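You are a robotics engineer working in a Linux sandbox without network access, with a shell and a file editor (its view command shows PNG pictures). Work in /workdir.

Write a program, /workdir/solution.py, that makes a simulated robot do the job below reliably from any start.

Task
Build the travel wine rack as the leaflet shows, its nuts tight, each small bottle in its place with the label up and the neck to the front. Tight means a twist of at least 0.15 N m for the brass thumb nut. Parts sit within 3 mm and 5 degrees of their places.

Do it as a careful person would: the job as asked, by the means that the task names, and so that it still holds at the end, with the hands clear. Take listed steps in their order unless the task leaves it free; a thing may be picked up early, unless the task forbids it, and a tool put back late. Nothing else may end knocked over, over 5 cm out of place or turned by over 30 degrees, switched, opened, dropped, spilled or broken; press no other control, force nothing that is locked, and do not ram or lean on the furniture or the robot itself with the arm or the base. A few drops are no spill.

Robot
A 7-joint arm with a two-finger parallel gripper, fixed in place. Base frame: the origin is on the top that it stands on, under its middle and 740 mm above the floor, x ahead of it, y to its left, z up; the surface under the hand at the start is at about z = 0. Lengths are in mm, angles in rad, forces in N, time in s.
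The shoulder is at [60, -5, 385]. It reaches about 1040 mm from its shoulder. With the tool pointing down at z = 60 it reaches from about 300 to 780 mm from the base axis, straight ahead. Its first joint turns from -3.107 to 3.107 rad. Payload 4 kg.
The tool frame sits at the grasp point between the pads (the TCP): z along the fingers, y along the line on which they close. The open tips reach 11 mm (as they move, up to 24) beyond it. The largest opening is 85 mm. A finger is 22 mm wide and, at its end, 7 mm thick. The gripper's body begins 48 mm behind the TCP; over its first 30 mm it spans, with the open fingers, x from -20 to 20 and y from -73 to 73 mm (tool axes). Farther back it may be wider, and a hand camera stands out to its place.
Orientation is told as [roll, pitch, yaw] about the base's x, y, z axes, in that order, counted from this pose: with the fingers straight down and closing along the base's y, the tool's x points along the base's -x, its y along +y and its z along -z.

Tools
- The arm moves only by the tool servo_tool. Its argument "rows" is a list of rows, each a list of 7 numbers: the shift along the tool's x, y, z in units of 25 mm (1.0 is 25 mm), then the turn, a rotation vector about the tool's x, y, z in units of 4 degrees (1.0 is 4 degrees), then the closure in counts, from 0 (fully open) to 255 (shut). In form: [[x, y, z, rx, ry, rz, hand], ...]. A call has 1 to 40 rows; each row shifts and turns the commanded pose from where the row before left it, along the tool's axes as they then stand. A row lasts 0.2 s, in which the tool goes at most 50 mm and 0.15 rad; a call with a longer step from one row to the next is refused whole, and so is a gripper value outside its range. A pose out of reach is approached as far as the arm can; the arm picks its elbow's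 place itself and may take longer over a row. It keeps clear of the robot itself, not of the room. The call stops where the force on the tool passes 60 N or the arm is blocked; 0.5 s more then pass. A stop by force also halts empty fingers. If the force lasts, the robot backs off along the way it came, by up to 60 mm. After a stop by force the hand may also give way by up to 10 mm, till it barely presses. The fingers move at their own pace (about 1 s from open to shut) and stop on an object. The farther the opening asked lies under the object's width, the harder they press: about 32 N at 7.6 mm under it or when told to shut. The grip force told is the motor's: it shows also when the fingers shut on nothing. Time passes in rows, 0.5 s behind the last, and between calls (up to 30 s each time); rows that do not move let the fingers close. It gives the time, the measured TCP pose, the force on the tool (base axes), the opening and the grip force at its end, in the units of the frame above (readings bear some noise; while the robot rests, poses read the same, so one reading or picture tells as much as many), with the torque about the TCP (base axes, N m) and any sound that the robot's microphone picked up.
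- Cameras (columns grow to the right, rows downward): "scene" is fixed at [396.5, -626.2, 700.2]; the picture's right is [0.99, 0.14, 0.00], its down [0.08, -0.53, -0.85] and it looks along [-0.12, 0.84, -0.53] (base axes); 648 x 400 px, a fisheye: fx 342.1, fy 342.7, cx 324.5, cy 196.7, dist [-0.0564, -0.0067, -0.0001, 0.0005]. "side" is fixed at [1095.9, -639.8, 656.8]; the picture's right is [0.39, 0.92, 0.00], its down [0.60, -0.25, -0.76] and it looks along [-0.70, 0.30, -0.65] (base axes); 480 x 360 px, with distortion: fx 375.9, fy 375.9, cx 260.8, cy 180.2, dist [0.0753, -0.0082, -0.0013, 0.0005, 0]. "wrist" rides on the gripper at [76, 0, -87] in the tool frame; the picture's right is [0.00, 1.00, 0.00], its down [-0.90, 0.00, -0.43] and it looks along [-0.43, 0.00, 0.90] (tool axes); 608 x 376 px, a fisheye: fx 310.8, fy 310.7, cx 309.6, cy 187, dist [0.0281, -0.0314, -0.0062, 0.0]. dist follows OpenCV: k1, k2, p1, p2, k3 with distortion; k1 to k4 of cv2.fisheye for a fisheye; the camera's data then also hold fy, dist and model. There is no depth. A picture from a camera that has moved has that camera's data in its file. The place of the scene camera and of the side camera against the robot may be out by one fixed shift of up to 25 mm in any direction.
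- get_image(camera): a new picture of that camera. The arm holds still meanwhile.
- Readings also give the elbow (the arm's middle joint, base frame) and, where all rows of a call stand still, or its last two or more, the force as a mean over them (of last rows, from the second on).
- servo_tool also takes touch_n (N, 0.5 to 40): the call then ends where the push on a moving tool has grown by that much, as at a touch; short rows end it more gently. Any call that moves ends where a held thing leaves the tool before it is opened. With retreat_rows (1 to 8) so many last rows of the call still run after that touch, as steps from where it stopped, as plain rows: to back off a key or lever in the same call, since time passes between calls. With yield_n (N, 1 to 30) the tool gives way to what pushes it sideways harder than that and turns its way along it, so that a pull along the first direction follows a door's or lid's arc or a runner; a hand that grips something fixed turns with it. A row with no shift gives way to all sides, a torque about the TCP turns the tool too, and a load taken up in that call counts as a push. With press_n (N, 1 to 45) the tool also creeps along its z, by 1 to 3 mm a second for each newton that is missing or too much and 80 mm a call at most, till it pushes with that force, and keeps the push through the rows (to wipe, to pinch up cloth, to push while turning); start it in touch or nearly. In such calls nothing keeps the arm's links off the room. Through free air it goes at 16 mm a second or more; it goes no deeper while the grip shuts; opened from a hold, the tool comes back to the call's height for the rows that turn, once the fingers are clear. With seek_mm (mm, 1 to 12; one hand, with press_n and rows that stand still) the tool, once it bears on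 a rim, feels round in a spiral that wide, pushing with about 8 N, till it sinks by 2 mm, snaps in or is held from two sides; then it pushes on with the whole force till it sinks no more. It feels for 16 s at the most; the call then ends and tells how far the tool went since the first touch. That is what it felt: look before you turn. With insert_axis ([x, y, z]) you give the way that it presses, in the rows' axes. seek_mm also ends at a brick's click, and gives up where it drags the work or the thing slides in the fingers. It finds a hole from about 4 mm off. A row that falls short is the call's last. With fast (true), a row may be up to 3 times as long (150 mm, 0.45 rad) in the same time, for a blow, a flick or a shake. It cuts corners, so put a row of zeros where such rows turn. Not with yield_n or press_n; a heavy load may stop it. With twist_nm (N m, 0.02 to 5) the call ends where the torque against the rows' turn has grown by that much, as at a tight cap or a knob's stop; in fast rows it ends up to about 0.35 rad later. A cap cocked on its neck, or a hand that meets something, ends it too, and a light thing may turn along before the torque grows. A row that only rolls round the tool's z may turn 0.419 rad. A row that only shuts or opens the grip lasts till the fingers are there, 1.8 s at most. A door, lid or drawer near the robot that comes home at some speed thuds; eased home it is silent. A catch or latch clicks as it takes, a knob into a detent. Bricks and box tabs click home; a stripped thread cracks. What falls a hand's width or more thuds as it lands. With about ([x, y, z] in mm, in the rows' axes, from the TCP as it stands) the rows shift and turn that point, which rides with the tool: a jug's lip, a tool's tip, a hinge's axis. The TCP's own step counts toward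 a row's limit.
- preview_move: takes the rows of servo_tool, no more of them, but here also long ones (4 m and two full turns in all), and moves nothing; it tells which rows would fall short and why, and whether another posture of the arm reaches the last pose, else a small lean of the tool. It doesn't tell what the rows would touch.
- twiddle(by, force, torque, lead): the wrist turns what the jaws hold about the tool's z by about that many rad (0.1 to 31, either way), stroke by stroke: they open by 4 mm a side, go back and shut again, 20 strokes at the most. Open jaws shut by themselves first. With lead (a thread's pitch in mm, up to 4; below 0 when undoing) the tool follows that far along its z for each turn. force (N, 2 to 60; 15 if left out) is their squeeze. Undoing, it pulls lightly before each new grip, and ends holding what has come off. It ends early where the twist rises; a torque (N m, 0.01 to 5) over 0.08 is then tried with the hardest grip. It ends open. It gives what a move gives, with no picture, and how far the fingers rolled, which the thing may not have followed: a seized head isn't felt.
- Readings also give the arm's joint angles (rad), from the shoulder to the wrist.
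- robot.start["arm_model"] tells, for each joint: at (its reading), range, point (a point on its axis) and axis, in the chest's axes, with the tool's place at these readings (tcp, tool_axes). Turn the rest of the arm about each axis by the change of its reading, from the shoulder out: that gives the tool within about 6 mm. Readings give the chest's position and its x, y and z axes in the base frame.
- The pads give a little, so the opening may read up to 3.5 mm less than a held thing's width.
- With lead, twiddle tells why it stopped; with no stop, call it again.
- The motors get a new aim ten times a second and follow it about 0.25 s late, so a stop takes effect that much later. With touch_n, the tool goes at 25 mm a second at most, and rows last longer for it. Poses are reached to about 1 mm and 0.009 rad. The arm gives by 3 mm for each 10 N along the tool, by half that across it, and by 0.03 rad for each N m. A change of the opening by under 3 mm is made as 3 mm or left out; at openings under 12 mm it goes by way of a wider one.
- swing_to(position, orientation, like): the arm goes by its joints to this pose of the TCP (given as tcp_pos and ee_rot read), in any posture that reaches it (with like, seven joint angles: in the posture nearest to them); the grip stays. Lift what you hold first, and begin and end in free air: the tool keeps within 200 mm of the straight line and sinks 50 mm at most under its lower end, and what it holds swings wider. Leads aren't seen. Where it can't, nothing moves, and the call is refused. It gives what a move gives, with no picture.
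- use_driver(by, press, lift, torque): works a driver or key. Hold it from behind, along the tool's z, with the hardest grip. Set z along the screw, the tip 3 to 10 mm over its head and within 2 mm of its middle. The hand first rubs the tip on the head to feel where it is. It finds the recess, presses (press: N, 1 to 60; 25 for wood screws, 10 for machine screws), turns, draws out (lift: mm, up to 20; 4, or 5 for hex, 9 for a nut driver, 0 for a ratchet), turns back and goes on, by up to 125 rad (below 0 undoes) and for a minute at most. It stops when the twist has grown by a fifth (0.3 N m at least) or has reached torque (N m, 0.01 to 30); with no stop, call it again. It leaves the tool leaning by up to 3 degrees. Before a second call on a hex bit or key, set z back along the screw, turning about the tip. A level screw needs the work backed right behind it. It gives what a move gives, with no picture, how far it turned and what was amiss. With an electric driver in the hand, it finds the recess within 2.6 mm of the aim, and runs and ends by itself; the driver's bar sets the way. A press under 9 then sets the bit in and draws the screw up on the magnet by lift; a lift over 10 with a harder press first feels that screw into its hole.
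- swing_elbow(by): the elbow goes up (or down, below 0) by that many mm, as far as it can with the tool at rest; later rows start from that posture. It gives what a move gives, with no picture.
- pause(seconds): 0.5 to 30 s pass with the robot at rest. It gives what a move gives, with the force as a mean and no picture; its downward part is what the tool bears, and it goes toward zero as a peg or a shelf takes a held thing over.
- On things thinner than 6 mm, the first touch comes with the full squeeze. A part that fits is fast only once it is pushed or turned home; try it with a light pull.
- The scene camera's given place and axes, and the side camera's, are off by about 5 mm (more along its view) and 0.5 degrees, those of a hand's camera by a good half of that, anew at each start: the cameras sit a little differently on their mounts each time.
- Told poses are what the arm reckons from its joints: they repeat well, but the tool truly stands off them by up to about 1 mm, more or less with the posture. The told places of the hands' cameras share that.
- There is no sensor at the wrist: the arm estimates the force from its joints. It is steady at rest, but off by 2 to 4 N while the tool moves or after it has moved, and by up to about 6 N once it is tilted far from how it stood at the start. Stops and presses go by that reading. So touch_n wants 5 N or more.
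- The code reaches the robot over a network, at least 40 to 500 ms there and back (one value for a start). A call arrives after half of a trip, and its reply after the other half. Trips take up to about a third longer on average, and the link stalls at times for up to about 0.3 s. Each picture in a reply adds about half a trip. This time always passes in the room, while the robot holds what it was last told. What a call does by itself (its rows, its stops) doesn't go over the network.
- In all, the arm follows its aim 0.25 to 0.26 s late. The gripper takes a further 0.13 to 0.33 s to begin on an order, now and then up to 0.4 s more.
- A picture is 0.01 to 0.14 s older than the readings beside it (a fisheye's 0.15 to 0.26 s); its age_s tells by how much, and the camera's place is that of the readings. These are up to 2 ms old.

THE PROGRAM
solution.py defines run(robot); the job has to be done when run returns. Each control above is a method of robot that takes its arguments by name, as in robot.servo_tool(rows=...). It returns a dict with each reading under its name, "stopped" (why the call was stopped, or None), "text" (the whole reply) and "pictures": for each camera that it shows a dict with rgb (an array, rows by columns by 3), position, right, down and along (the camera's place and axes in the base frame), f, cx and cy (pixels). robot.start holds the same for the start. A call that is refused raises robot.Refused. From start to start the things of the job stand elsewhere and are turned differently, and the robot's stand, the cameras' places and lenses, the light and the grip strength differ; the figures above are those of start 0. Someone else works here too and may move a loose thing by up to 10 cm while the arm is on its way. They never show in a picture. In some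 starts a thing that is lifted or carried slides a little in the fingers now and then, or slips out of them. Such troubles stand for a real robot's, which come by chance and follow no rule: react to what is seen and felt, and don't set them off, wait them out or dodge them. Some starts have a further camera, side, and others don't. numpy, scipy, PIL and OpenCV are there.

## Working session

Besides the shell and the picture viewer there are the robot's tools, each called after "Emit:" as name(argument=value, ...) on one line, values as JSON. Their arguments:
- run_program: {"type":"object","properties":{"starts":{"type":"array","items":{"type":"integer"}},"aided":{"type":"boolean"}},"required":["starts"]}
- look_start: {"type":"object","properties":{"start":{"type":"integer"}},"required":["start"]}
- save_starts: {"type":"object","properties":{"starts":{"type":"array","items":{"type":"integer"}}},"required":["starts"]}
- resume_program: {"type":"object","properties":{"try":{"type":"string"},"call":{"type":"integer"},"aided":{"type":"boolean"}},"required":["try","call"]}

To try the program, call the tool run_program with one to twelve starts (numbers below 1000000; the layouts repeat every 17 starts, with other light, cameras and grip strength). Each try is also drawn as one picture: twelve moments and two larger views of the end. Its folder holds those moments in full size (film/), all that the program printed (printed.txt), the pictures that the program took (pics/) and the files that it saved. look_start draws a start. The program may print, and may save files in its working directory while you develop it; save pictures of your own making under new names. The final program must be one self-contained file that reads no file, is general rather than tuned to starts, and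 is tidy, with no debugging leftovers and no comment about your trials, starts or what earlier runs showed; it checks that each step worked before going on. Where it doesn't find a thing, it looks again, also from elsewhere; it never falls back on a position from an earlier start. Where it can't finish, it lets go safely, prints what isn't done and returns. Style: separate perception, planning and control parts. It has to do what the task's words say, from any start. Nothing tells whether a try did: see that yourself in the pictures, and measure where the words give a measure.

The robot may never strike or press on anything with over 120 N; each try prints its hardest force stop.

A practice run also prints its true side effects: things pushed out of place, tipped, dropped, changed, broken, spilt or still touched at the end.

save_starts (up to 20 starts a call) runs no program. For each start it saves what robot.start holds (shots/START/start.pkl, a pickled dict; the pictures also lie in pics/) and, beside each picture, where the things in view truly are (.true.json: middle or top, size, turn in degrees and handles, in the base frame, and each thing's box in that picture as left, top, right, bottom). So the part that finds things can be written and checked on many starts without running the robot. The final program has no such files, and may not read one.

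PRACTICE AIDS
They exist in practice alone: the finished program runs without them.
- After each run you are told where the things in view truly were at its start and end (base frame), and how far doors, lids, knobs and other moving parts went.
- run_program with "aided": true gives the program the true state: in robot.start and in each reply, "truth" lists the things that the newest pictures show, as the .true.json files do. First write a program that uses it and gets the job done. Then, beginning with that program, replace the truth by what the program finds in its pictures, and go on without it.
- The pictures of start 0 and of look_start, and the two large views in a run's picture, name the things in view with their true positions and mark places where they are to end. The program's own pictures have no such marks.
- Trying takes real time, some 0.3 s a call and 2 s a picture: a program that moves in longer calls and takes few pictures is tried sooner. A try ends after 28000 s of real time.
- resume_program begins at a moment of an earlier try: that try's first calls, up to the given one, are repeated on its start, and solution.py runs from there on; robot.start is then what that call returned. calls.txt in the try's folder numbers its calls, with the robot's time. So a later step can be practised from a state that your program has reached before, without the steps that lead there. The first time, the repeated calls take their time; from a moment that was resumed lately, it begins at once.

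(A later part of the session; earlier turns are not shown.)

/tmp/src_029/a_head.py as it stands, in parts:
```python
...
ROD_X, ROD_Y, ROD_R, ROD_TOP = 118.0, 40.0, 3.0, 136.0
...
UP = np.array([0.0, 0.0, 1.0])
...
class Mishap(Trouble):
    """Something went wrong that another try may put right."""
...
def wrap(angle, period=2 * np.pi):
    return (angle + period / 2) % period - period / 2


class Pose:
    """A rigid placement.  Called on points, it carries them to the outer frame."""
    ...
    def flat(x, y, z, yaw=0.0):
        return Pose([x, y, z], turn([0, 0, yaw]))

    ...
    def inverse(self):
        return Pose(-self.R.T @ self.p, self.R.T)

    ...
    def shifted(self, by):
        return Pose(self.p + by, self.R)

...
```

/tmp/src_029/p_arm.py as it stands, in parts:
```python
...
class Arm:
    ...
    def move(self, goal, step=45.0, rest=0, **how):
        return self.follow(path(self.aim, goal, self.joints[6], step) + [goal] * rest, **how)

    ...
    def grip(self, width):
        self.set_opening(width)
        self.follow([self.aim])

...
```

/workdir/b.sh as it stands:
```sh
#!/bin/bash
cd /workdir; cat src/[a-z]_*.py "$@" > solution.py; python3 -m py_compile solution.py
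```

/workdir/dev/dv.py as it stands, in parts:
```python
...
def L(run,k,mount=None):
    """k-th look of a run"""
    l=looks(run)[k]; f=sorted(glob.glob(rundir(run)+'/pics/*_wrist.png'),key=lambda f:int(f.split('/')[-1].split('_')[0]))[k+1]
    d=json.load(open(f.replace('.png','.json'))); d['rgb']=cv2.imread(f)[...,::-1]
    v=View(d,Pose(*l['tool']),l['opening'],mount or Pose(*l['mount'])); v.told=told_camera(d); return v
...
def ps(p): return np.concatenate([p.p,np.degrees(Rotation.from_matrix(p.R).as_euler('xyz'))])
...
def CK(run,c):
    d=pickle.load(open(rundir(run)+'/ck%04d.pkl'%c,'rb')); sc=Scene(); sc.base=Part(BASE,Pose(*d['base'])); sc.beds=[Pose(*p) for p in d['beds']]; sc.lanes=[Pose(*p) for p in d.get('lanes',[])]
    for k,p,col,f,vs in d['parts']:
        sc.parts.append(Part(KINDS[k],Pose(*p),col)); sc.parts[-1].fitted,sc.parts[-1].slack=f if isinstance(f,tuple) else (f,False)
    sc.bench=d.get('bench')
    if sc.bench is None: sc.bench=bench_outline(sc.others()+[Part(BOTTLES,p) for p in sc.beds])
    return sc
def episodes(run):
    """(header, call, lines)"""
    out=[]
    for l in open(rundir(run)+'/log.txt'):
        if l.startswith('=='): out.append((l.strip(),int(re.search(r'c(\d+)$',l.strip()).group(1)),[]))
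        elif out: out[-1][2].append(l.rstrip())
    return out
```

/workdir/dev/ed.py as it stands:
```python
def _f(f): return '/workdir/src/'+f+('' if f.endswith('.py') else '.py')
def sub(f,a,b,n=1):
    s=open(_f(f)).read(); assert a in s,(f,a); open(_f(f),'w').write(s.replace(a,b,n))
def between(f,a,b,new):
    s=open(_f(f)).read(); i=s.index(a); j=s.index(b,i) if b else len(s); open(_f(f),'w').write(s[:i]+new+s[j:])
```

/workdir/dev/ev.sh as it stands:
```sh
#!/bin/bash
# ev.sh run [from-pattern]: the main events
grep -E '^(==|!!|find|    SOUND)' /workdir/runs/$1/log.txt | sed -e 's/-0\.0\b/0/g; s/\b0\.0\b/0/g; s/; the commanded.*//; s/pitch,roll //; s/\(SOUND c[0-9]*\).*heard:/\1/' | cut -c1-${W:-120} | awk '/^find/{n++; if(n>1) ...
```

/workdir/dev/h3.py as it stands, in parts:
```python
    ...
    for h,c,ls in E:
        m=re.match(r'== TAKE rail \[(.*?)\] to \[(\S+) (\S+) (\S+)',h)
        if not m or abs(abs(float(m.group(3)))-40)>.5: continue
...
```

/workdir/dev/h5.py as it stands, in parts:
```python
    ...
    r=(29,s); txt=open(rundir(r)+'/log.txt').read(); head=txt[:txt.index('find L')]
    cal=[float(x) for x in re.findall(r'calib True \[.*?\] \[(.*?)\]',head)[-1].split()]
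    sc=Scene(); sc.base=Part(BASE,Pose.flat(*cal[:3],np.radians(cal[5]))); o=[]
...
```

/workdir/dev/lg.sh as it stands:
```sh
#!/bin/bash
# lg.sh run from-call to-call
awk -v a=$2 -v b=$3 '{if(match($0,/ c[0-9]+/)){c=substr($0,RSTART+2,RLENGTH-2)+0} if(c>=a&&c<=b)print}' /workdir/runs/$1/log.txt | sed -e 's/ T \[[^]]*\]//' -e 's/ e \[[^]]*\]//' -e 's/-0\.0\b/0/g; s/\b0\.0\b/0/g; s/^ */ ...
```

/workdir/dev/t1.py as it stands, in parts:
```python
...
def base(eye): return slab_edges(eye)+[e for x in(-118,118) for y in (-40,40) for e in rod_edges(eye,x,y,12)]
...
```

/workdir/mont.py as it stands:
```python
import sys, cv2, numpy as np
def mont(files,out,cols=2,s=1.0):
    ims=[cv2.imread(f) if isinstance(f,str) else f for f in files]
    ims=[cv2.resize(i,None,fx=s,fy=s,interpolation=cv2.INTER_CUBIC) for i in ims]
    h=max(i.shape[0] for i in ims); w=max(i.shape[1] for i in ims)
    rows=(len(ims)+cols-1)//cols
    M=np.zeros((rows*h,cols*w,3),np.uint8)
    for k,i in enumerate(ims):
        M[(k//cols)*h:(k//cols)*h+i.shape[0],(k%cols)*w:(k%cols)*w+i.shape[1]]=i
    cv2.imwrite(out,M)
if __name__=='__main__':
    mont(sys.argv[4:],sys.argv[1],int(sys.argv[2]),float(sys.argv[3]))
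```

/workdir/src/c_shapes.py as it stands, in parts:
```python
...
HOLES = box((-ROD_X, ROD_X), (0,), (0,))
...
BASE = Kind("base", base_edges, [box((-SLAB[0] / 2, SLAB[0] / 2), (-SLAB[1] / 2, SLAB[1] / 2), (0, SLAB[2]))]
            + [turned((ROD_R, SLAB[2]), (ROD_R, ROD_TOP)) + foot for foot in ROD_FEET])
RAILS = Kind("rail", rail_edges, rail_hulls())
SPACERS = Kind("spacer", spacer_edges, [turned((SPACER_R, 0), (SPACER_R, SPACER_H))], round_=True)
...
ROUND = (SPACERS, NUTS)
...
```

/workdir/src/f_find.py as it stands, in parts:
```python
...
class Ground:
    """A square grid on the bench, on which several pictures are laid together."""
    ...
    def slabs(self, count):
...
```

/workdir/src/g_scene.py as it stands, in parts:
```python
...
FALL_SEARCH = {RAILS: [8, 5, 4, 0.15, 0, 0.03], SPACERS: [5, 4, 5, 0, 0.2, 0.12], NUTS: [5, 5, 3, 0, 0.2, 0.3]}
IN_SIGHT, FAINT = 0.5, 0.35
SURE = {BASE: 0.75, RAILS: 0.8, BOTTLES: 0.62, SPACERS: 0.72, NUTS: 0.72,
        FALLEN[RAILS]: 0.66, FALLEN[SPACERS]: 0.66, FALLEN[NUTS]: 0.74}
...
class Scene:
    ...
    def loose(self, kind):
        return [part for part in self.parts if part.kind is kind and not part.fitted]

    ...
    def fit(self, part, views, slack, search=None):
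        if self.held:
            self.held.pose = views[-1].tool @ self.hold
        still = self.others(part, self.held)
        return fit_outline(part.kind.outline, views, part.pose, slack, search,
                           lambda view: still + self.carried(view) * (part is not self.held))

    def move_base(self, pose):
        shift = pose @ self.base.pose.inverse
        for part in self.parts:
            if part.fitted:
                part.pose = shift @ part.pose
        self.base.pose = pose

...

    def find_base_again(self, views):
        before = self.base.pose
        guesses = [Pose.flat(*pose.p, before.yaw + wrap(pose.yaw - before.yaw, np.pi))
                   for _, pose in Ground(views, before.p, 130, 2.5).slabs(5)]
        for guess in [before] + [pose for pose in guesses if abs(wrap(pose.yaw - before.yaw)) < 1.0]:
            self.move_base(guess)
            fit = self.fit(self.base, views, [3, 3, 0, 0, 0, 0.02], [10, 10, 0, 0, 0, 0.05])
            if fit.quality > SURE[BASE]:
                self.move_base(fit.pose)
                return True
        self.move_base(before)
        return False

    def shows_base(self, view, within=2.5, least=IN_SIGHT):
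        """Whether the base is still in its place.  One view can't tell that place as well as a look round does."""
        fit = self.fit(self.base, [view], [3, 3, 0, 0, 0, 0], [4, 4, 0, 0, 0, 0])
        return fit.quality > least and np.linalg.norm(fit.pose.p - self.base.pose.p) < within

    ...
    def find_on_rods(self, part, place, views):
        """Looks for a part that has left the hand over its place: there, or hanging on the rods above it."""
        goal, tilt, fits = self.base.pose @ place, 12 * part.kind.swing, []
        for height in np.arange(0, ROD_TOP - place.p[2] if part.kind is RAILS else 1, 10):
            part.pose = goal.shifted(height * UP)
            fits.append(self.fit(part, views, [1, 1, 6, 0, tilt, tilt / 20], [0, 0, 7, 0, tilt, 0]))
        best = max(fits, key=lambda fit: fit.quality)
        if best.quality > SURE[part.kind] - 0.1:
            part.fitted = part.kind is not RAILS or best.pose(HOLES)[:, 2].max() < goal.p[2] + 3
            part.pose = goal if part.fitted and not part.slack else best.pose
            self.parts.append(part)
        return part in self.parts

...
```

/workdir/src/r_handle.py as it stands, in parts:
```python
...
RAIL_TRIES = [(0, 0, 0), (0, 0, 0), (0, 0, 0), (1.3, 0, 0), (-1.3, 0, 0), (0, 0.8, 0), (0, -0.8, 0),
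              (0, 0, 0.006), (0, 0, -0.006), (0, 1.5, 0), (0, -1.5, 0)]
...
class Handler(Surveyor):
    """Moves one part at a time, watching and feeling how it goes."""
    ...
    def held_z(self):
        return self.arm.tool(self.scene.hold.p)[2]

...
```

View /workdir/v/m.png

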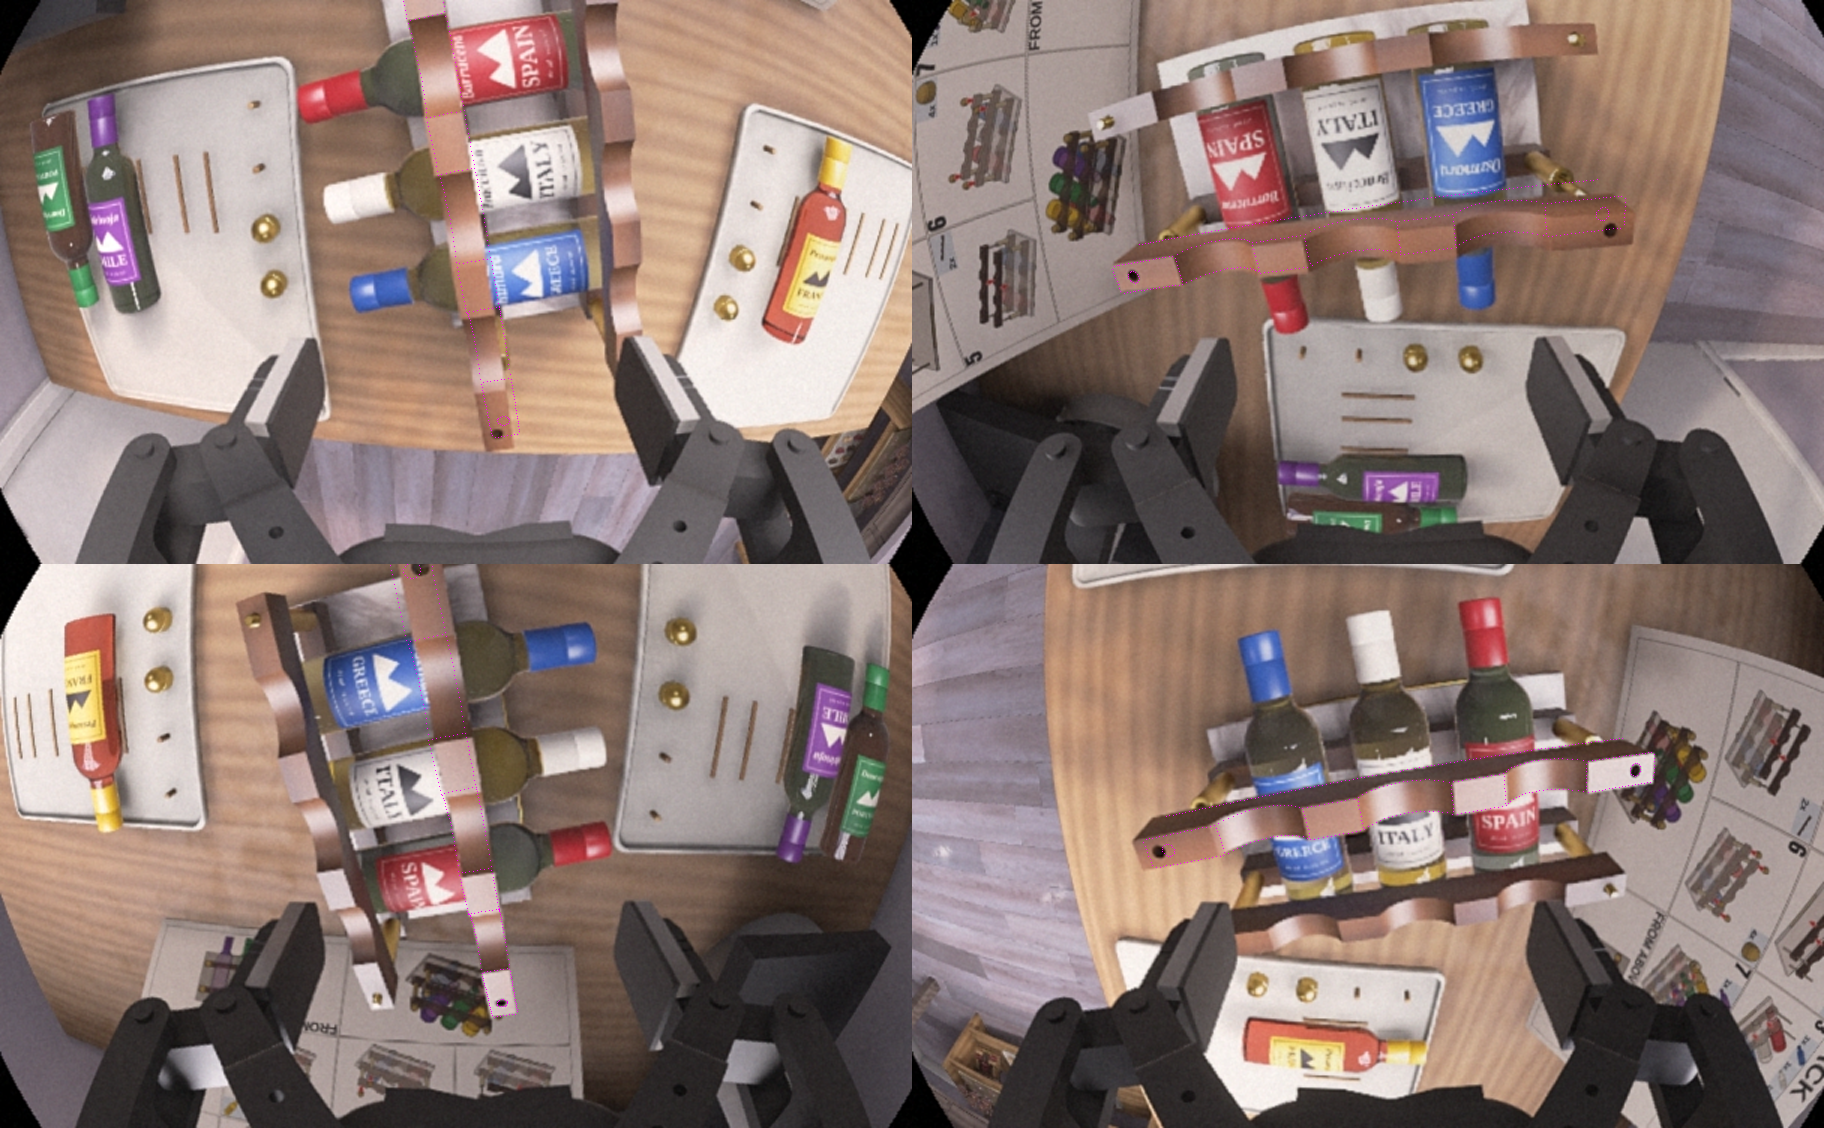

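```bash
cd /workdir && cat > dev/h6.py <<'EOF'
exec(open('/workdir/dev/dv.py').read())
for s,c,k in ((220,452,106),):
    r=(29,s); sc=CK(r,c); vs=[L(r,k+i) for i in range(4)]
    sc.move_base(Pose.flat(*sc.base.pose.p[:2],0,sc.base.pose.yaw))
    f=sc.fit(sc.base,vs,[3,3,0,0,0,.02],[10,10,0,0,0,.05]); print(ps(f.pose),f.quality)
    sc.move_base(f.pose); part=sc.loose(RAILS)[0]; goal=sc.base.pose@Pose.flat(0,-40,98)
    for h in range(0,50,10):
        part.pose=goal.shifted(h*UP); t=time.time()
        f=sc.fit(part,vs,[2,3,6,.05,.1,.03],[0,3,6,0,.14,.025]); print(ps(sc.base.pose.inverse@f.pose),f.quality,time.time()-t,(sc.base.pose.inverse@f.pose)(HOLES).ravel())
EOF
OMP_NUM_THREADS=1 python3 dev/h6.py
```

```text
[ 405.68 -236.22    0.      0.      0.    -74.79] 0.6863741982916005
[  1.03 -42.88 109.16  -0.54   6.09  -1.13] 0.38976840916735606 0.41045284271240234 [-116.28  -40.58  121.67  118.34  -45.19   96.64]
[ -0.12 -42.54 121.84   0.11  -1.83  -1.17] 0.49086183045746035 0.3460886478424072 [-118.04  -40.13  118.07  117.79  -44.95  125.61]
[  0.69 -42.54 127.58   0.21  -4.89  -1.18] 0.9721967335727814 0.33034563064575195 [-116.86  -40.11  117.52  118.23  -44.96  137.64]
[  0.69 -42.54 127.58   0.22  -4.89  -1.18] 0.9729534049803008 0.30908775329589844 [-116.86  -40.11  117.52  118.23  -44.96  137.64]
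[  0.69 -42.53 127.58   0.22  -4.89  -1.18] 0.9718183679754846 0.30858802795410156 [-116.86  -40.11  117.52  118.23  -44.96  137.64]
```

```bash
cd /workdir && cat > /tmp/p3.py <<'EOF'
exec(open('/workdir/dev/ed.py').read())
between('g_scene','    def find_base_again(','    def shows_base(','''    def find_base_again(self, views):
        before, fits = self.base.pose, []
        guesses = [Pose.flat(*pose.p[:2], before.p[2], before.yaw + wrap(pose.yaw - before.yaw, np.pi))
                   for _, pose in Ground(views, before.p, 130, 2.5).slabs(5)]
        for guess in [before] + [pose for pose in guesses if abs(wrap(pose.yaw - before.yaw)) < 1.0]:
            if not any(fit.quality > SURE[BASE] for fit in fits):
                self.move_base(guess)
                fits.append(self.fit(self.base, views, [3, 3, 0, 0, 0, 0.02], [10, 10, 0, 0, 0, 0.05]))
        best = max(fits, key=lambda fit: fit.quality)
        self.move_base(best.pose if best.quality > LIKELY else before)
        return best.quality > LIKELY

''')
sub('g_scene','IN_SIGHT, FAINT = 0.5, 0.35','LIKELY, IN_SIGHT, FAINT = 0.62, 0.5, 0.35')
between('g_scene','        goal, tilt, fits = ','            part.fitted = part.kind is not RAILS','''        goal, rail, fits = self.base.pose @ place, part.kind is RAILS, []
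        search = np.array([0, 3, 6, 0, 0.14, 0.025] if rail else [0, 0, 7, 0, 0, 0])
        for height in np.arange(0, ROD_TOP + 8 - place.p[2], 10) if rail else (0,):
            part.pose = goal.shifted(height * UP)
            fits.append(self.fit(part, views, search + [2, 1, 0, 0.05 * rail, 0, 0], search))
        best = max(fits, key=lambda fit: fit.quality)
        if best.quality > LIKELY:
''')
sub('g_scene','part.fitted = part.kind is not RAILS or','part.fitted = not rail or')
EOF
python3 /tmp/p3.py && cat > dev/e24.py <<'EOF'


INJ=dict(rail=-1,spacer=-1,nut=-1,done=set())
_tr=Handler.thread_rail
def _itr(s,place):
    key=(round(place.p[1]),round(place.p[2]))
    if key in INJ['done']: INJ['rail']=-1
    else: INJ['done'].add(key); INJ['rail']=len(INJ['done'])-1
    RAIL_TRIES[0]=(0,1.7,0.0135*(-1)**INJ['rail']) if INJ['rail'] in (0,1,3) else (0,0,0)
    try: return _tr(s,place)
    finally: INJ['rail']=-1
Handler.thread_rail=_itr
_fe=Handler.feel
def _ife(s,goal,step,touch):
    r=_fe(s,goal,step,touch); h=s.scene.held
    if h and h.kind is RAILS and (INJ['rail'] in (1,3) and touch==6 or INJ['rail']==2 and touch==9):
        s.arm.grip(s.move.grasp.opening); raise Mishap('injected release')
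    if h and h.kind in ROUND and s.move.place and touch==(6 if h.kind is SPACERS else 7) and s.held_z()<ROD_TOP+8 and s.held_z()>ROD_TOP-12:
        INJ[h.kind.name]+=1
        if INJ[h.kind.name]==1: s.arm.grip(s.move.grasp.opening); raise Mishap('injected release')
    return r
Handler.feel=_ife
EOF
./b.sh dev/dbg.py dev/e24.py
```

```text
(no output)
```

Emit:
run_program(starts=[214,216,220], aided=true)

```text
start 214: the program ran to its end; ended at 3708 s after 1936 calls; force stops 0; side effects: none; picture: runs/030_start214/film.png
truly, at the start (base frame, mm): marble rack base middle [322.0, -213.0, 68.0], turned -46.0 degrees; small green-labelled bottle middle [-113.0, -281.0, 30.0], turned -175.0 degrees; small red-labelled bottle middle [-39.0, -271.0, 30.0], turned 5.0 degrees; small blue-labelled bottle middle [35.0, -269.0, 30.0], turned -175.0 degrees; walnut rail middle [0.0, -407.0, 20.0], turned 5.0 degrees; brass spacer middle [95.0, -192.0, 31.0], turned 5.0 degrees; walnut rail middle [4.0, -461.0, 20.0], turned 5.0 degrees; brass spacer middle [99.0, -242.0, 31.0], turned 5.0 degrees; small white-labelled bottle middle [733.0, -270.0, 30.0], turned 0.0 degrees; small purple-labelled bottle middle [659.0, -274.0, 30.0], turned 180.0 degrees; small yellow-labelled bottle middle [585.0, -270.0, 30.0], turned 0.0 degrees; walnut rail middle [631.0, -409.0, 20.0], turned 0.0 degrees; brass spacer middle [519.0, -202.0, 31.0], turned 0.0 degrees; walnut rail middle [631.0, -463.0, 20.0], turned 0.0 degrees; brass spacer middle [519.0, -252.0, 31.0], turned 0.0 degrees; brass thumb nut middle [103.0, -291.0, 16.0], turned 5.0 degrees
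truly, at the end (base frame, mm): marble rack base middle [322.0, -213.0, 68.0], turned -46.0 degrees; small green-labelled bottle middle [-113.0, -281.0, 30.0], turned -175.0 degrees; small red-labelled bottle middle [249.0, -189.0, 59.0], turned 134.0 degrees; small blue-labelled bottle middle [343.0, -286.0, 59.0], turned 134.0 degrees; walnut rail middle [351.0, -185.0, 113.0], turned 134.0 degrees; brass spacer middle [433.0, -270.0, 72.0], turned 34.0 degrees; walnut rail middle [294.0, -240.0, 31.0], turned 134.0 degrees; brass spacer middle [375.0, -325.0, 72.0], turned 4.0 degrees; small white-labelled bottle middle [297.0, -237.0, 59.0], turned 134.0 degrees; small purple-labelled bottle middle [659.0, -274.0, 30.0], turned 180.0 degrees; small yellow-labelled bottle middle [585.0, -270.0, 30.0], turned 0.0 degrees; walnut rail middle [351.0, -185.0, 31.0], turned -46.0 degrees; brass spacer middle [270.0, -100.0, 72.0], turned 6.0 degrees; walnut rail middle [294.0, -240.0, 113.0], turned 134.0 degrees; brass spacer middle [213.0, -154.0, 72.0], turned -23.0 degrees; brass thumb nut middle [375.0, -325.0, 139.0], turned -37.0 degrees
Trying again: injected release.
Trying again: injected release.
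Trying again: injected release.
Trying again: injected release.
Trying again: injected release.
Trying again: the nut is not where it was.
Trying again: no nut can be brought to its place.
Trying again: no nut can be brought to its place.
Trying again: no nut can be brought to its place.
Trying again: no nut can be brought to its place.
Trying again: no nut can be brought to its place.
Stopped: no nut can be brought to its place. Not done: four nuts, the upper bottles.

start 216: the program ran to its end; ended at 2598 s after 1100 calls; force stops 0; side effects: none; picture: runs/030_start216/film.png
truly, at the start (base frame, mm): marble rack base middle [416.0, -272.0, 68.0], turned 99.0 degrees; small green-labelled bottle middle [-1.0, -274.0, 30.0], turned 180.0 degrees; small red-labelled bottle middle [73.0, -270.0, 30.0], turned 0.0 degrees; small blue-labelled bottle middle [147.0, -274.0, 30.0], turned 180.0 degrees; walnut rail middle [101.0, -409.0, 20.0], turned 0.0 degrees; brass spacer middle [213.0, -202.0, 31.0], turned 0.0 degrees; walnut rail middle [101.0, -463.0, 20.0], turned 0.0 degrees; brass spacer middle [213.0, -252.0, 31.0], turned 0.0 degrees; small white-labelled bottle middle [833.0, -270.0, 30.0], turned 0.0 degrees; small purple-labelled bottle middle [759.0, -274.0, 30.0], turned 180.0 degrees; small yellow-labelled bottle middle [685.0, -270.0, 30.0], turned 0.0 degrees; walnut rail middle [731.0, -409.0, 20.0], turned 0.0 degrees; brass spacer middle [619.0, -202.0, 31.0], turned 0.0 degrees; walnut rail middle [731.0, -463.0, 20.0], turned 0.0 degrees; brass spacer middle [619.0, -252.0, 31.0], turned 0.0 degrees; brass thumb nut middle [213.0, -302.0, 16.0], turned 0.0 degrees
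truly, at the end (base frame, mm): marble rack base middle [416.0, -272.0, 68.0], turned 99.0 degrees; small green-labelled bottle middle [453.0, -266.0, 141.0], turned -81.0 degrees; small red-labelled bottle middle [464.0, -334.0, 59.0], turned -81.0 degrees; small blue-labelled bottle middle [442.0, -199.0, 59.0], turned -81.0 degrees; walnut rail middle [455.0, -266.0, 31.0], turned -81.0 degrees; brass spacer middle [356.0, -162.0, 72.0], turned 2.0 degrees; walnut rail middle [376.0, -279.0, 31.0], turned -81.0 degrees; brass spacer middle [436.0, -150.0, 72.0], turned 3.0 degrees; small white-labelled bottle middle [454.0, -267.0, 59.0], turned -81.0 degrees; small purple-labelled bottle middle [440.0, -200.0, 141.0], turned -81.0 degrees; small yellow-labelled bottle middle [465.0, -333.0, 141.0], turned -81.0 degrees; walnut rail middle [375.0, -279.0, 113.0], turned 99.0 degrees; brass spacer middle [474.0, -382.0, 72.0], turned -36.0 degrees; walnut rail middle [455.0, -266.0, 113.0], turned 100.0 degrees; brass spacer middle [396.0, -395.0, 72.0], turned -43.0 degrees; brass thumb nut middle [356.0, -163.0, 139.0], turned -105.0 degrees
Trying again: injected release.
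Trying again: injected release.
Trying again: injected release.
Trying again: injected release.
Trying again: injected release.
The rack is built.

start 220: the program ran to its end; ended at 2296 s after 1126 calls; force stops 0; side effects: none; picture: runs/030_start220/film.png
truly, at the start (base frame, mm): marble rack base middle [405.0, -237.0, 68.0], turned -75.0 degrees; small green-labelled bottle middle [-5.0, -293.0, 30.0], turned -177.0 degrees; small red-labelled bottle middle [69.0, -285.0, 30.0], turned 3.0 degrees; small blue-labelled bottle middle [143.0, -285.0, 30.0], turned -177.0 degrees; walnut rail middle [104.0, -422.0, 20.0], turned 3.0 degrees; brass spacer middle [205.0, -210.0, 31.0], turned 3.0 degrees; walnut rail middle [107.0, -476.0, 20.0], turned 3.0 degrees; brass spacer middle [208.0, -260.0, 31.0], turned 3.0 degrees; small white-labelled bottle middle [833.0, -270.0, 30.0], turned 0.0 degrees; small purple-labelled bottle middle [759.0, -274.0, 30.0], turned 180.0 degrees; small yellow-labelled bottle middle [685.0, -270.0, 30.0], turned 0.0 degrees; walnut rail middle [731.0, -409.0, 20.0], turned 0.0 degrees; brass spacer middle [619.0, -202.0, 31.0], turned 0.0 degrees; walnut rail middle [731.0, -463.0, 20.0], turned 0.0 degrees; brass spacer middle [619.0, -252.0, 31.0], turned 0.0 degrees; brass thumb nut middle [210.0, -310.0, 16.0], turned 3.0 degrees
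truly, at the end (base frame, mm): marble rack base middle [394.0, -235.0, 68.0], turned -80.0 degrees; small green-labelled bottle middle [-5.0, -293.0, 30.0], turned -177.0 degrees; small red-labelled bottle middle [69.0, -285.0, 30.0], turned 3.0 degrees; small blue-labelled bottle middle [143.0, -285.0, 30.0], turned -177.0 degrees; walnut rail middle [300.0, -449.0, 29.0], turned 50.0 degrees; brass spacer middle [205.0, -210.0, 31.0], turned 3.0 degrees; walnut rail middle [434.0, -228.0, 31.0], turned -80.0 degrees; brass spacer middle [208.0, -260.0, 31.0], turned 3.0 degrees; small white-labelled bottle middle [833.0, -270.0, 30.0], turned 0.0 degrees; small purple-labelled bottle middle [759.0, -274.0, 30.0], turned 180.0 degrees; small yellow-labelled bottle middle [685.0, -270.0, 30.0], turned 0.0 degrees; walnut rail middle [355.0, -241.0, 58.0], turned 100.0 degrees; brass spacer middle [619.0, -202.0, 31.0], turned 0.0 degrees; walnut rail middle [355.0, -242.0, 114.0], turned 100.0 degrees; brass spacer middle [619.0, -252.0, 31.0], turned 0.0 degrees; brass thumb nut middle [210.0, -309.0, 16.0], turned 3.0 degrees
Trying again: injected release.
Trying again: stopped in row 3: the held thing left the tool; the commanded pose is now the measured one.
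Trying again: the rail does not go onto the rods.
Trying again: the rail is wedged on the rods.
Trying again: the rail is wedged on the rods.
Trying again: no rail can be brought to its place.
Trying again: no rail can be brought to its place.
Stopped: no rail can be brought to its place. Not done: two lower rails, the lower bottles, four spacers, two upper rails, four nuts, the upper bottles.
```

```bash
cd /workdir; W=120 dev/ev.sh 030_start220 | head -40; echo; W=120 dev/ev.sh 030_start214 "INSPECT" | tail -32; echo; W=120 dev/ev.sh 030_start216 | grep -B1 -A2 '!!'
```

```text
== TAKE rail [107.0 -476.8 5.0 0 0 3.0] to [0 40.0 16.0 0 0 0] [0 0] c76
== TAKE rail [104.0 -422.5 5.0 0 0 3.0] to [0 -40.0 16.0 0 0 0] [0 0] c130
!! MISHAP c159 injected release
== TAKE rail [369.0 -246.3 126.7 0.1 5.0 -76.0] to [0 -40.0 16.0 0 0 0] [0 0] c170
!! MISHAP c185 stopped in row 3: the held thing left the tool
find L51 [370 -247 212] missing rail | 
find L93 [731 -436 5] missing rail |  (x9)
== TAKE rail [730.8 -409.0 5.0 0 0 -0.1] to [0 -40.0 16.0 0 0 180.0] [15.0 0] c312
!! MISHAP c563 the rail does not go onto the rods
find L149 [730 -410 6] missing rail | 
find L153 [690 -345 13] missing rail |  (x2)
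== TAKE rail [731.0 -410.5 5.0 0 0 0.2] to [0 -40.0 16.0 0 0 180.0] [15.0 0] c589
!! MISHAP c711 the rail is wedged on the rods
find L189 [358 -249 99] missing yellow purple rail rail nut rail nut | 
find L235 [730 -463 5] missing rail rail |  (x10)
== TAKE rail [730.5 -463.1 5.0 0 0 0] to [0 -40.0 16.0 0 0 180.0] [30.0 0] c845
!! MISHAP c887 the rail is wedged on the rods
find L254 [352 -220 129] missing rail rail rail | 
find L300 [796 -272 30] missing rail rail rail |  (x10)
!! MISHAP c1027 no rail can be brought to its place
find L306 [730 -464 6] missing rail rail rail | 
find L340 [32 -289 30] missing rail rail rail |  (x7)
!! MISHAP c1125 no rail can be brought to its place

== INSPECT c501
== TAKE nut [520.3 -302.3 5.0 0 0 165.0] to [-118.0 -40.0 128.0 0 0 180.0] [-4.0 0] c510
!! MISHAP c544 injected release
find L131 [213 -154 170] missing yellow purple nut nut | 
find L177 [660 -273 30] missing nut |  (x10)
== TAKE nut [519.9 -351.7 5.0 0 0 150.0] to [-118.0 -40.0 128.0 0 0 180.0] [-8.0 0] c690
!! MISHAP c696 the nut is not where it was
find L185 [520 -352 5] missing nut | 
find L189 [623 -272 30] missing nut |  (x2)
== TAKE nut [570.9 -414.9 5.0 0 0 105.0] to [-118.0 -40.0 128.0 0 0 180.0] [-8.0 0] c721
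== TIGHTEN [212.5 -154.4 133.8] lean 0.14 17 c747
== TAKE nut [107.3 -342.0 5.0 0 0 -180.0] to [-118.0 40.0 128.0 0 0 180.0] [-4.0 0] c1049
== TIGHTEN [270.3 -99.1 134.1] lean 0.07 20 c1071
== TAKE nut [103.1 -292.3 5.0 0 0 165.0] to [118.0 -40.0 128.0 0 0 180.0] [0 0] c1364
== TIGHTEN [375.6 -325.0 133.9] lean 0.00 20 c1390
!! MISHAP c1429 no nut can be brought to its place
== INSPECT c1431
find L296 [376 -325 134] missing nut | 
find L336 [-112 -281 30] missing nut |  (x9)
!! MISHAP c1574 no nut can be brought to its place
== INSPECT c1574
find L346 [376 -325 134] missing nut | 
find L382 [-112 -281 30] missing nut |  (x8)
!! MISHAP c1699 no nut can be brought to its place
== INSPECT c1699
find L392 [376 -325 134] missing  | fallen nut [597 -171 20 -0 -21 107] q0.79
find L428 [-112 -281 30] missing nut |  (x8)
!! MISHAP c1826 no nut can be brought to its place
== INSPECT c1826
find L438 [376 -325 134] missing nut | 
find L470 [-112 -281 30] missing nut |  (x7)
!! MISHAP c1935 no nut can be brought to its place

== TAKE rail [100.2 -408.4 5.0 0 0 0] to [0 -40.0 16.0 0 0 180.0] [0 0] c132
!! MISHAP c164 injected release
== TAKE rail [455.9 -265.7 128.1 -2.0 4.6 -81.4] to [0 -40.0 16.0 0 0 180.0] [0 0] c177
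== INSPECT c236
--
== TAKE spacer [618.7 -202.9 5.0 0 0 165.0] to [-118.0 -40.0 46.0 0 0 15.0] [0 0] c374
!! MISHAP c411 injected release
== TAKE spacer [618.8 -252.9 5.0 0 0 150.0] to [-118.0 40.0 46.0 0 0 15.0] [0 0] c426
== TAKE spacer [212.0 -251.6 5.0 0 0 120.0] to [118.0 -40.0 46.0 0 0 15.0] [0 0] c457
--
== TAKE rail [730.7 -409.9 5.0 0 0 0] to [0 40.0 98.0 0 0 0] [-15.0 0] c521
!! MISHAP c555 injected release
== TAKE rail [730.8 -463.7 5.0 0 0 -180.0] to [0 -40.0 98.0 0 0 180.0] [24.0 0] c568
!! MISHAP c597 injected release
== TAKE rail [456.3 -265.7 127.5 -0.3 5.0 -81.4] to [0 -40.0 98.0 0 0 180.0] [0 0] c610
== INSPECT c691
--
== TAKE nut [618.7 -352.8 5.0 0 0 -165.0] to [-118.0 40.0 128.0 0 0 0] [0 0] c769
!! MISHAP c786 injected release
== TIGHTEN [395.1 -395.5 134.0] lean 0.00 20 c800
== TAKE nut [211.8 -351.3 5.0 0 0 -180.0] to [118.0 -40.0 128.0 0 0 0] [0 0] c844
```

View /workdir/runs/030_start220/film.png

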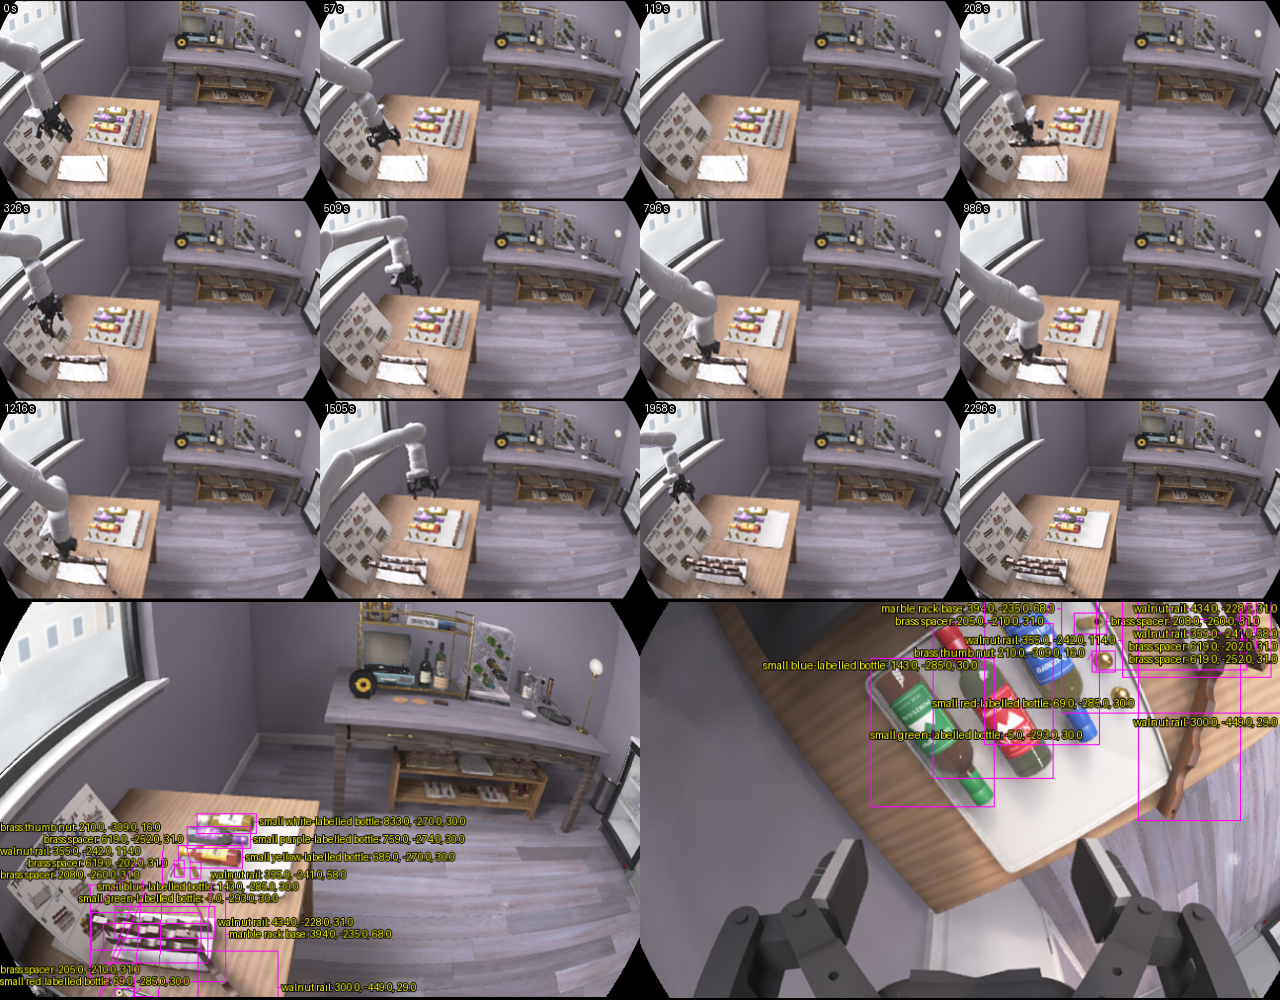

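```bash
cd /workdir && W=140 dev/lg.sh 030_start220 90 190 | grep -v "^>to.*g0" | cut -c1-125 | head -90
```

```text
land2 c90 t187 [106.8 -476.6 32.6] F [-1.7 0.1 -1.7] w 26.4 g0 el35 J [-0.13 1.31] 1.52 
L27  rail [0.1 0.1 0.1 0 0 0.1] q0.92 lip1.0 top0.9
grip0 c92 t189 [106.8 -476.6 32.6] F [-1.6 0.1 -1.7] w 15.9 g20 el35 J [-0.13 1.31] 1.52 
L28 HELD rail [-0.2 -0.4 -0.3 0 0.1 -0.1] q0.84 lip0.8 top0.9
L29 HELD rail [-0.4 0 -0.2 0 0.3 0] q0.87 lip0.9 top0.8
L29  base [-0.2 -0.1 0 0 0 0] q1.00 rod1.0 slab1.0
>to c100 t200 [444.4 -225.3 166.6] F [-0.8 -0.5 -1.4] w 15.9 g20 el6 J [0.07 -0.68] -0.76 
z 139.6
land4 c105 t210 [446.2 -225.7 166.9] F [-1.6 -1.3 -1.4] w 15.9 g21 el6 J [0.07 -0.68] -0.76 
>to c106 t212 [446.4 -225.7 158.7] F [-2.4 1.3 -0.4] w 15.9 g20 el4 J [0.06 -0.70] -0.76 
z 131.7
L30 HELD rail [0.6 0.1 0.8 0 -2.7 0] q0.93 lip1.0 top0.9
>to c110 t218 [446.4 -226.6 172.5] F [-1.8 0.7 -0.8] w 15.9 g20 el2 J [0.03 -0.66] -0.73 
z 146.3
L31 HELD rail [-0.6 0 -0.4 0 0.3 0] q0.90 lip0.9 top0.9
L31  base [0.6 -0.2 0 0 0 0] q1.00 rod1.0 slab1.0
>to c114 t222 [444.4 -226.2 166.0] F [-0.9 -1.0 -1.1] w 15.9 g21 el0 J [0.04 -0.67] -0.74 
z 139.4
land2 c117 t228 [444.5 -226.7 166.6] F [-0.3 -2.1 -1.9] w 15.9 g21 el0 J [0.04 -0.67] -0.74 
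>to c118 t230 [444.8 -226.6 158.0] F [-1.2 0.1 -0.7] w 15.9 g21 el0 J [0.04 -0.66] -0.75 
z 131.4
L32 HELD rail [0 0 0.5 0 -0.3 0] q0.91 lip1.0 top0.8
>to c121 t233 [444.6 -226.6 150.9] F [-0.1 -1.0 0.1] w 15.9 g21 el0 J [0.04 -0.66] -0.74 
z 124.8
L33 HELD rail [-0.2 0 -0.2 0 -0.1 0] q0.90 lip0.9 top0.8
>to c124 t237 [444.6 -226.4 143.3] F [-0.6 -1.4 -0.6] w 15.9 g20 el0 J [0.04 -0.66] -0.74 
z 117.1
L34 HELD rail [-0.1 0 0 0 -0.2 0] q0.91 lip1.0 top0.8
>to c127 t244 [444.2 -226.3 47.9] F [-2.6 -2.6 -0.8] w 15.9 g20 el1 J [0.02 -0.63] -0.75 
z 21.7
>to c128 t246 [444.0 -226.3 43.3] F [-2.9 -3.5 -0.3] w 15.9 g21 el2 J [0.02 -0.63] -0.75 r 5: touch
z 17.1
grip26 c129 t247 [443.9 -225.2 43.2] F [-2.9 0.3 -0.9] w 26.4 g0 el2 J [0.02 -0.63] -0.75 
== TAKE rail [104.0 -422.5 5.0 0 0 3.0] to [0 -40.0 16.0 0 0 0] pitch,roll [0 0] c130
L35  rail [0.1 0.2 0.3 0 0 0] q0.97 end1.0 hole1.0 lip0.8 top1.0
L36  rail [-0.1 -0.4 0.5 0 0 0] q0.95 end0.4 hole1.0 lip0.8 top1.0
land2 c140 t268 [103.9 -422.6 32.8] F [-1.4 -0.2 -3.1] w 26.4 g0 el26 J [-0.08 1.31] 1.52 
L37  rail [-0.2 0 -0.2 0 0 0.1] q0.93 lip1.0 top0.9
grip0 c142 t269 [103.8 -422.6 32.9] F [-1.5 -0.2 -2.2] w 15.9 g21 el26 J [-0.08 1.31] 1.52 
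L38 HELD rail [0.2 -0.3 0.1 0 -0.1 0] q0.90 lip0.9 top0.9
L39 HELD rail [-0.5 0 -0.7 0 0.2 0] q0.83 lip0.8 top0.8
L39  base [-0.2 -0.6 0 0 0 0] q0.94 slab0.9
>to c150 t281 [369.6 -247.1 167.8] F [-1.1 -0.4 -1.6] w 15.9 g20 el3 J [0.06 -0.59] -0.65 
z 140.0
land5 c157 t295 [369.4 -247.0 168.4] F [-2.0 0.1 -2.6] w 15.9 g20 el4 J [0.07 -0.58] -0.65 
>to c158 t296 [369.3 -247.1 160.2] F [-0.9 -0.4 -0.7] w 15.9 g20 el4 J [0.06 -0.58] -0.64 
z 132.4
grip26 c159 t298 [369.4 -247.2 158.9] F [-1.8 0.2 -1.9] w 26.4 g0 el5 J [0.07 -0.58] -0.65 
!! MISHAP c159 injected release
grip26 c160 t298 [369.4 -247.3 159.1] F [-1.8 0.2 -1.9] w 26.4 g0 el5 J [0.07 -0.58] -0.65 
L43  base [-0.2 0 0 0 0 0] q0.84 rod0.7 slab0.9 tip0.6
L43  rail [-0.1 2.1 10.8 0 5.0 -1.1] q0.93 end0.9 foot0.9 hole1.0 lip1.0 ridge0.9 top1.0
L43  rail [-0.1 2.0 0.7 0 5.0 -1.1] q0.93 end0.9 foot0.9 hole1.0 lip1.0 ridge0.9 top1.0
L43  rail [-0.1 2.0 -9.2 0 5.0 -1.1] q0.93 end0.9 foot0.9 hole1.0 lip1.0 ridge0.9 top1.0
== TAKE rail [369.0 -246.3 126.7 0.1 5.0 -76.0] to [0 -40.0 16.0 0 0 0] pitch,roll [0 0] c170
L44  rail [0.1 0 0 0 0 -0.1] q0.99 end1.0 hole0.9 lip1.0 top1.0
L45  rail [-0.3 -0.3 0.3 0 0 0.1] q0.96 end0.8 hole1.0 lip0.9 top1.0
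land1 c180 t343 [369.1 -248.3 152.9] F [-0.4 -0.5 -1.4] w 26.4 g0 el23 J [0.17 -0.39] -0.61 
L46  rail [0 -0.1 -0.2 0 0 0] q0.91 lip1.0 top0.8
grip0 c182 t344 [369.2 -248.3 153.0] F [-0.3 -0.6 -1.1] w 15.9 g21 el23 J [0.17 -0.39] -0.61 
>to c184 t348 [368.0 -245.1 166.4] F [-0.5 0.5 -12.5] w 15.9 g21 el29 J [0.21 -0.45] -0.65 
z 140.2
> c185 t349 [369.8 -246.8 212.4] F [0.3 -0.1 -0.4] w 0 g15 el28 J [0.24 -0.47] -0.65 r 3: the held thing left the tool
!! MISHAP c185 stopped in row 3: the held thing left the tool; the commanded pose is now the measured one
grip26 c186 t351 [369.8 -247.0 212.5] F [-0.8 0.4 -0.4] w 26.0 g0 el28 J [0.24 -0.47] -0.65 
L50  base [-2.4 -8.5 0 0 0 -5.0] q0.91 rod0.8 slab1.0 tip0.9
```

```bash
cd /workdir && cat > dev/h7.py <<'EOF'
exec(open('/workdir/dev/dv.py').read())
for d in sorted(glob.glob('/workdir/runs/%s_start*'%sys.argv[1])):
    r=(int(d.split('/')[-1][:3]),int(d.split('start')[1])); E=episodes(r)
    for h,c,ls in E:
        m=re.match(r'== TAKE rail \[(.*?)\] to \[(\S+) (\S+) (\S+)',h)
        if not m or abs(abs(float(m.group(3)))-40)>.5: continue
        seq=[]; on=False
        for i,l in enumerate(ls):
            if l.strip().startswith('z '): seq.append(l.split()[1]+('*' if 'touch' in ls[i-1] else ''))
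            elif 'HELD rail' in l: seq.append('(%s)'%re.search(r'\[(.*?)\]',l).group(1).split()[4])
            elif '  base' in l and 'L' in l:
                b=re.search(r'\[(.*?)\]',l).group(1).split(); seq.append('B%s,%s'%(b[0],b[1]))
            elif 'MISHAP' in l: seq.append('!!'); break
        zs=[s for s in seq if s[0].isdigit()]
        if len(sys.argv)<3 or len(zs)>6: print(r[1],c,m.group(4),' '.join(seq)[:400].replace('-0.0','0').replace('0.0','0'))
EOF
python3 dev/h7.py 030
```

```text
214 75 16.0 (0.2) (0.1) B0.4,0 139.4 136.6* (0) 146.2 (0.1) B-0.2,-0.3 140.2 130.9 (0) 125.2 (-0.1) 117.3 (-0.2) 21.3 16.6*
214 130 16.0 (0) (-0.2) B0,-0.4 138.5 132.1* !!
214 415 98.0 (-0.1) (-0.1) B-1.4,-0.6 140.1 131.4 (0) 125.1 !!
214 460 98.0 (0) (-0.1) B0,0 139.7 131.4 !!
216 76 16.0 (-0.1) (0.6) B0.6,-0.4 139.5 135.2* (0.8) 146.2 (0.3) B-0.1,-0.4 140 131.4 (1.2) 125.4 (1.0) 117.0 (1.2) 20.8 15.1*
216 132 16.0 (0.8) (0.8) B-0.5,-0.6 139.3 132.0 !!
216 177 16.0 145.7 (1.1) (1.2) B-0.2,-0.7 139.4 130.9 (-0.7) 125.4 (-0.6) 117.0 (-1.2) 146.5 (-1.1) B0.3,-0.8 140.5 131.6 (-1.2) 125.8 (-1.0) 117.1 (0) 21.3 15.9*
216 521 98.0 (-0.1) (-0.2) B0.4,-0.5 140.7 132.0 (1.0) 145.9 !!
216 568 98.0 (0.1) (-0.1) B-1.1,-0.7 140.1 132.1 !!
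216 610 98.0 145.2 (0.5) (0.2) B0,-0.7 139.7 134.4* (0) 146.5 (0.6) B0,-0.5 139.8 131.5 (-0.6) 146.7 B0.4,0.2 (0.3) B0,-1.0 140 131.2 (-0.1) 124.4 (-0.2) 116.9 (-0.3) 102.5 98.0*
220 76 16.0 (0.1) (0.3) B-0.2,-0.1 139.6 131.7 (-2.7) 146.3 (0.3) B0.6,-0.2 139.4 131.4 (-0.3) 124.8 (-0.1) 117.1 (-0.2) 21.7 17.1*
220 130 16.0 (-0.1) (0.2) B-0.2,-0.6 140 132.4 !!
220 170 16.0 140.2 !!
220 312 16.0 (0) (0) B0,-0.2 139.9 130.4 (0.1) 124.7 (0.1) 116.1 (0) 40.7* (2.7) 147.9 (1.0) B0.5,-0.1 142.3 130.6 (0.6) 125.1 (0.8) 117.1 (0.1) 42.0* (2.4) 148.4 B-0.3,0 (0.6) B0.5,0 140.3 131.4 (0) 125.9 (0) 117.0 (0.2) 33.5* (-1.0) 150.5 (0.9) B0.5,0.1 144.7 135.6* (0.4) 146.8 (0.9) B0.6,-0.1 140 130.8 (1.1) 124.8 (0.9) 117.3 (1.1) 41.7* (2.1) 147.2 (-0.3) B0.6,-0.2 140.8 131.2 (1.5)
220 589 16.0 (-0.1) (-0.1) B0.1,0.1 140.6 131.5 (0) 125.7 (0) 117.4 (-0.1) 40.3* (2.0) 151.4 (-0.1) B0.2,-0.3 145.0 131.0 (-0.1) 124.7 (0.1) 117.1 (0.6) 43.5* (2.6) 146.8 B-0.2,-0.2 (-0.1) B0.4,0.3 140.1 130.9 (0) 125.1 (0) 116.8 (0) 41.5* (1.8) 147.1 (-0.1) B0.7,-0.1 140.9 131.7 (-0.2) 125.8 (-0.3) 116.6 (0.3) 42.3* (1.8) 78.0* !!
220 845 16.0 (-1.7) (1.9) B0.5,-0.1 140.2 131.1 (0) 124.7 (0) 117.7 (0.4) 71.2* (1.2) 100.9* !!
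```

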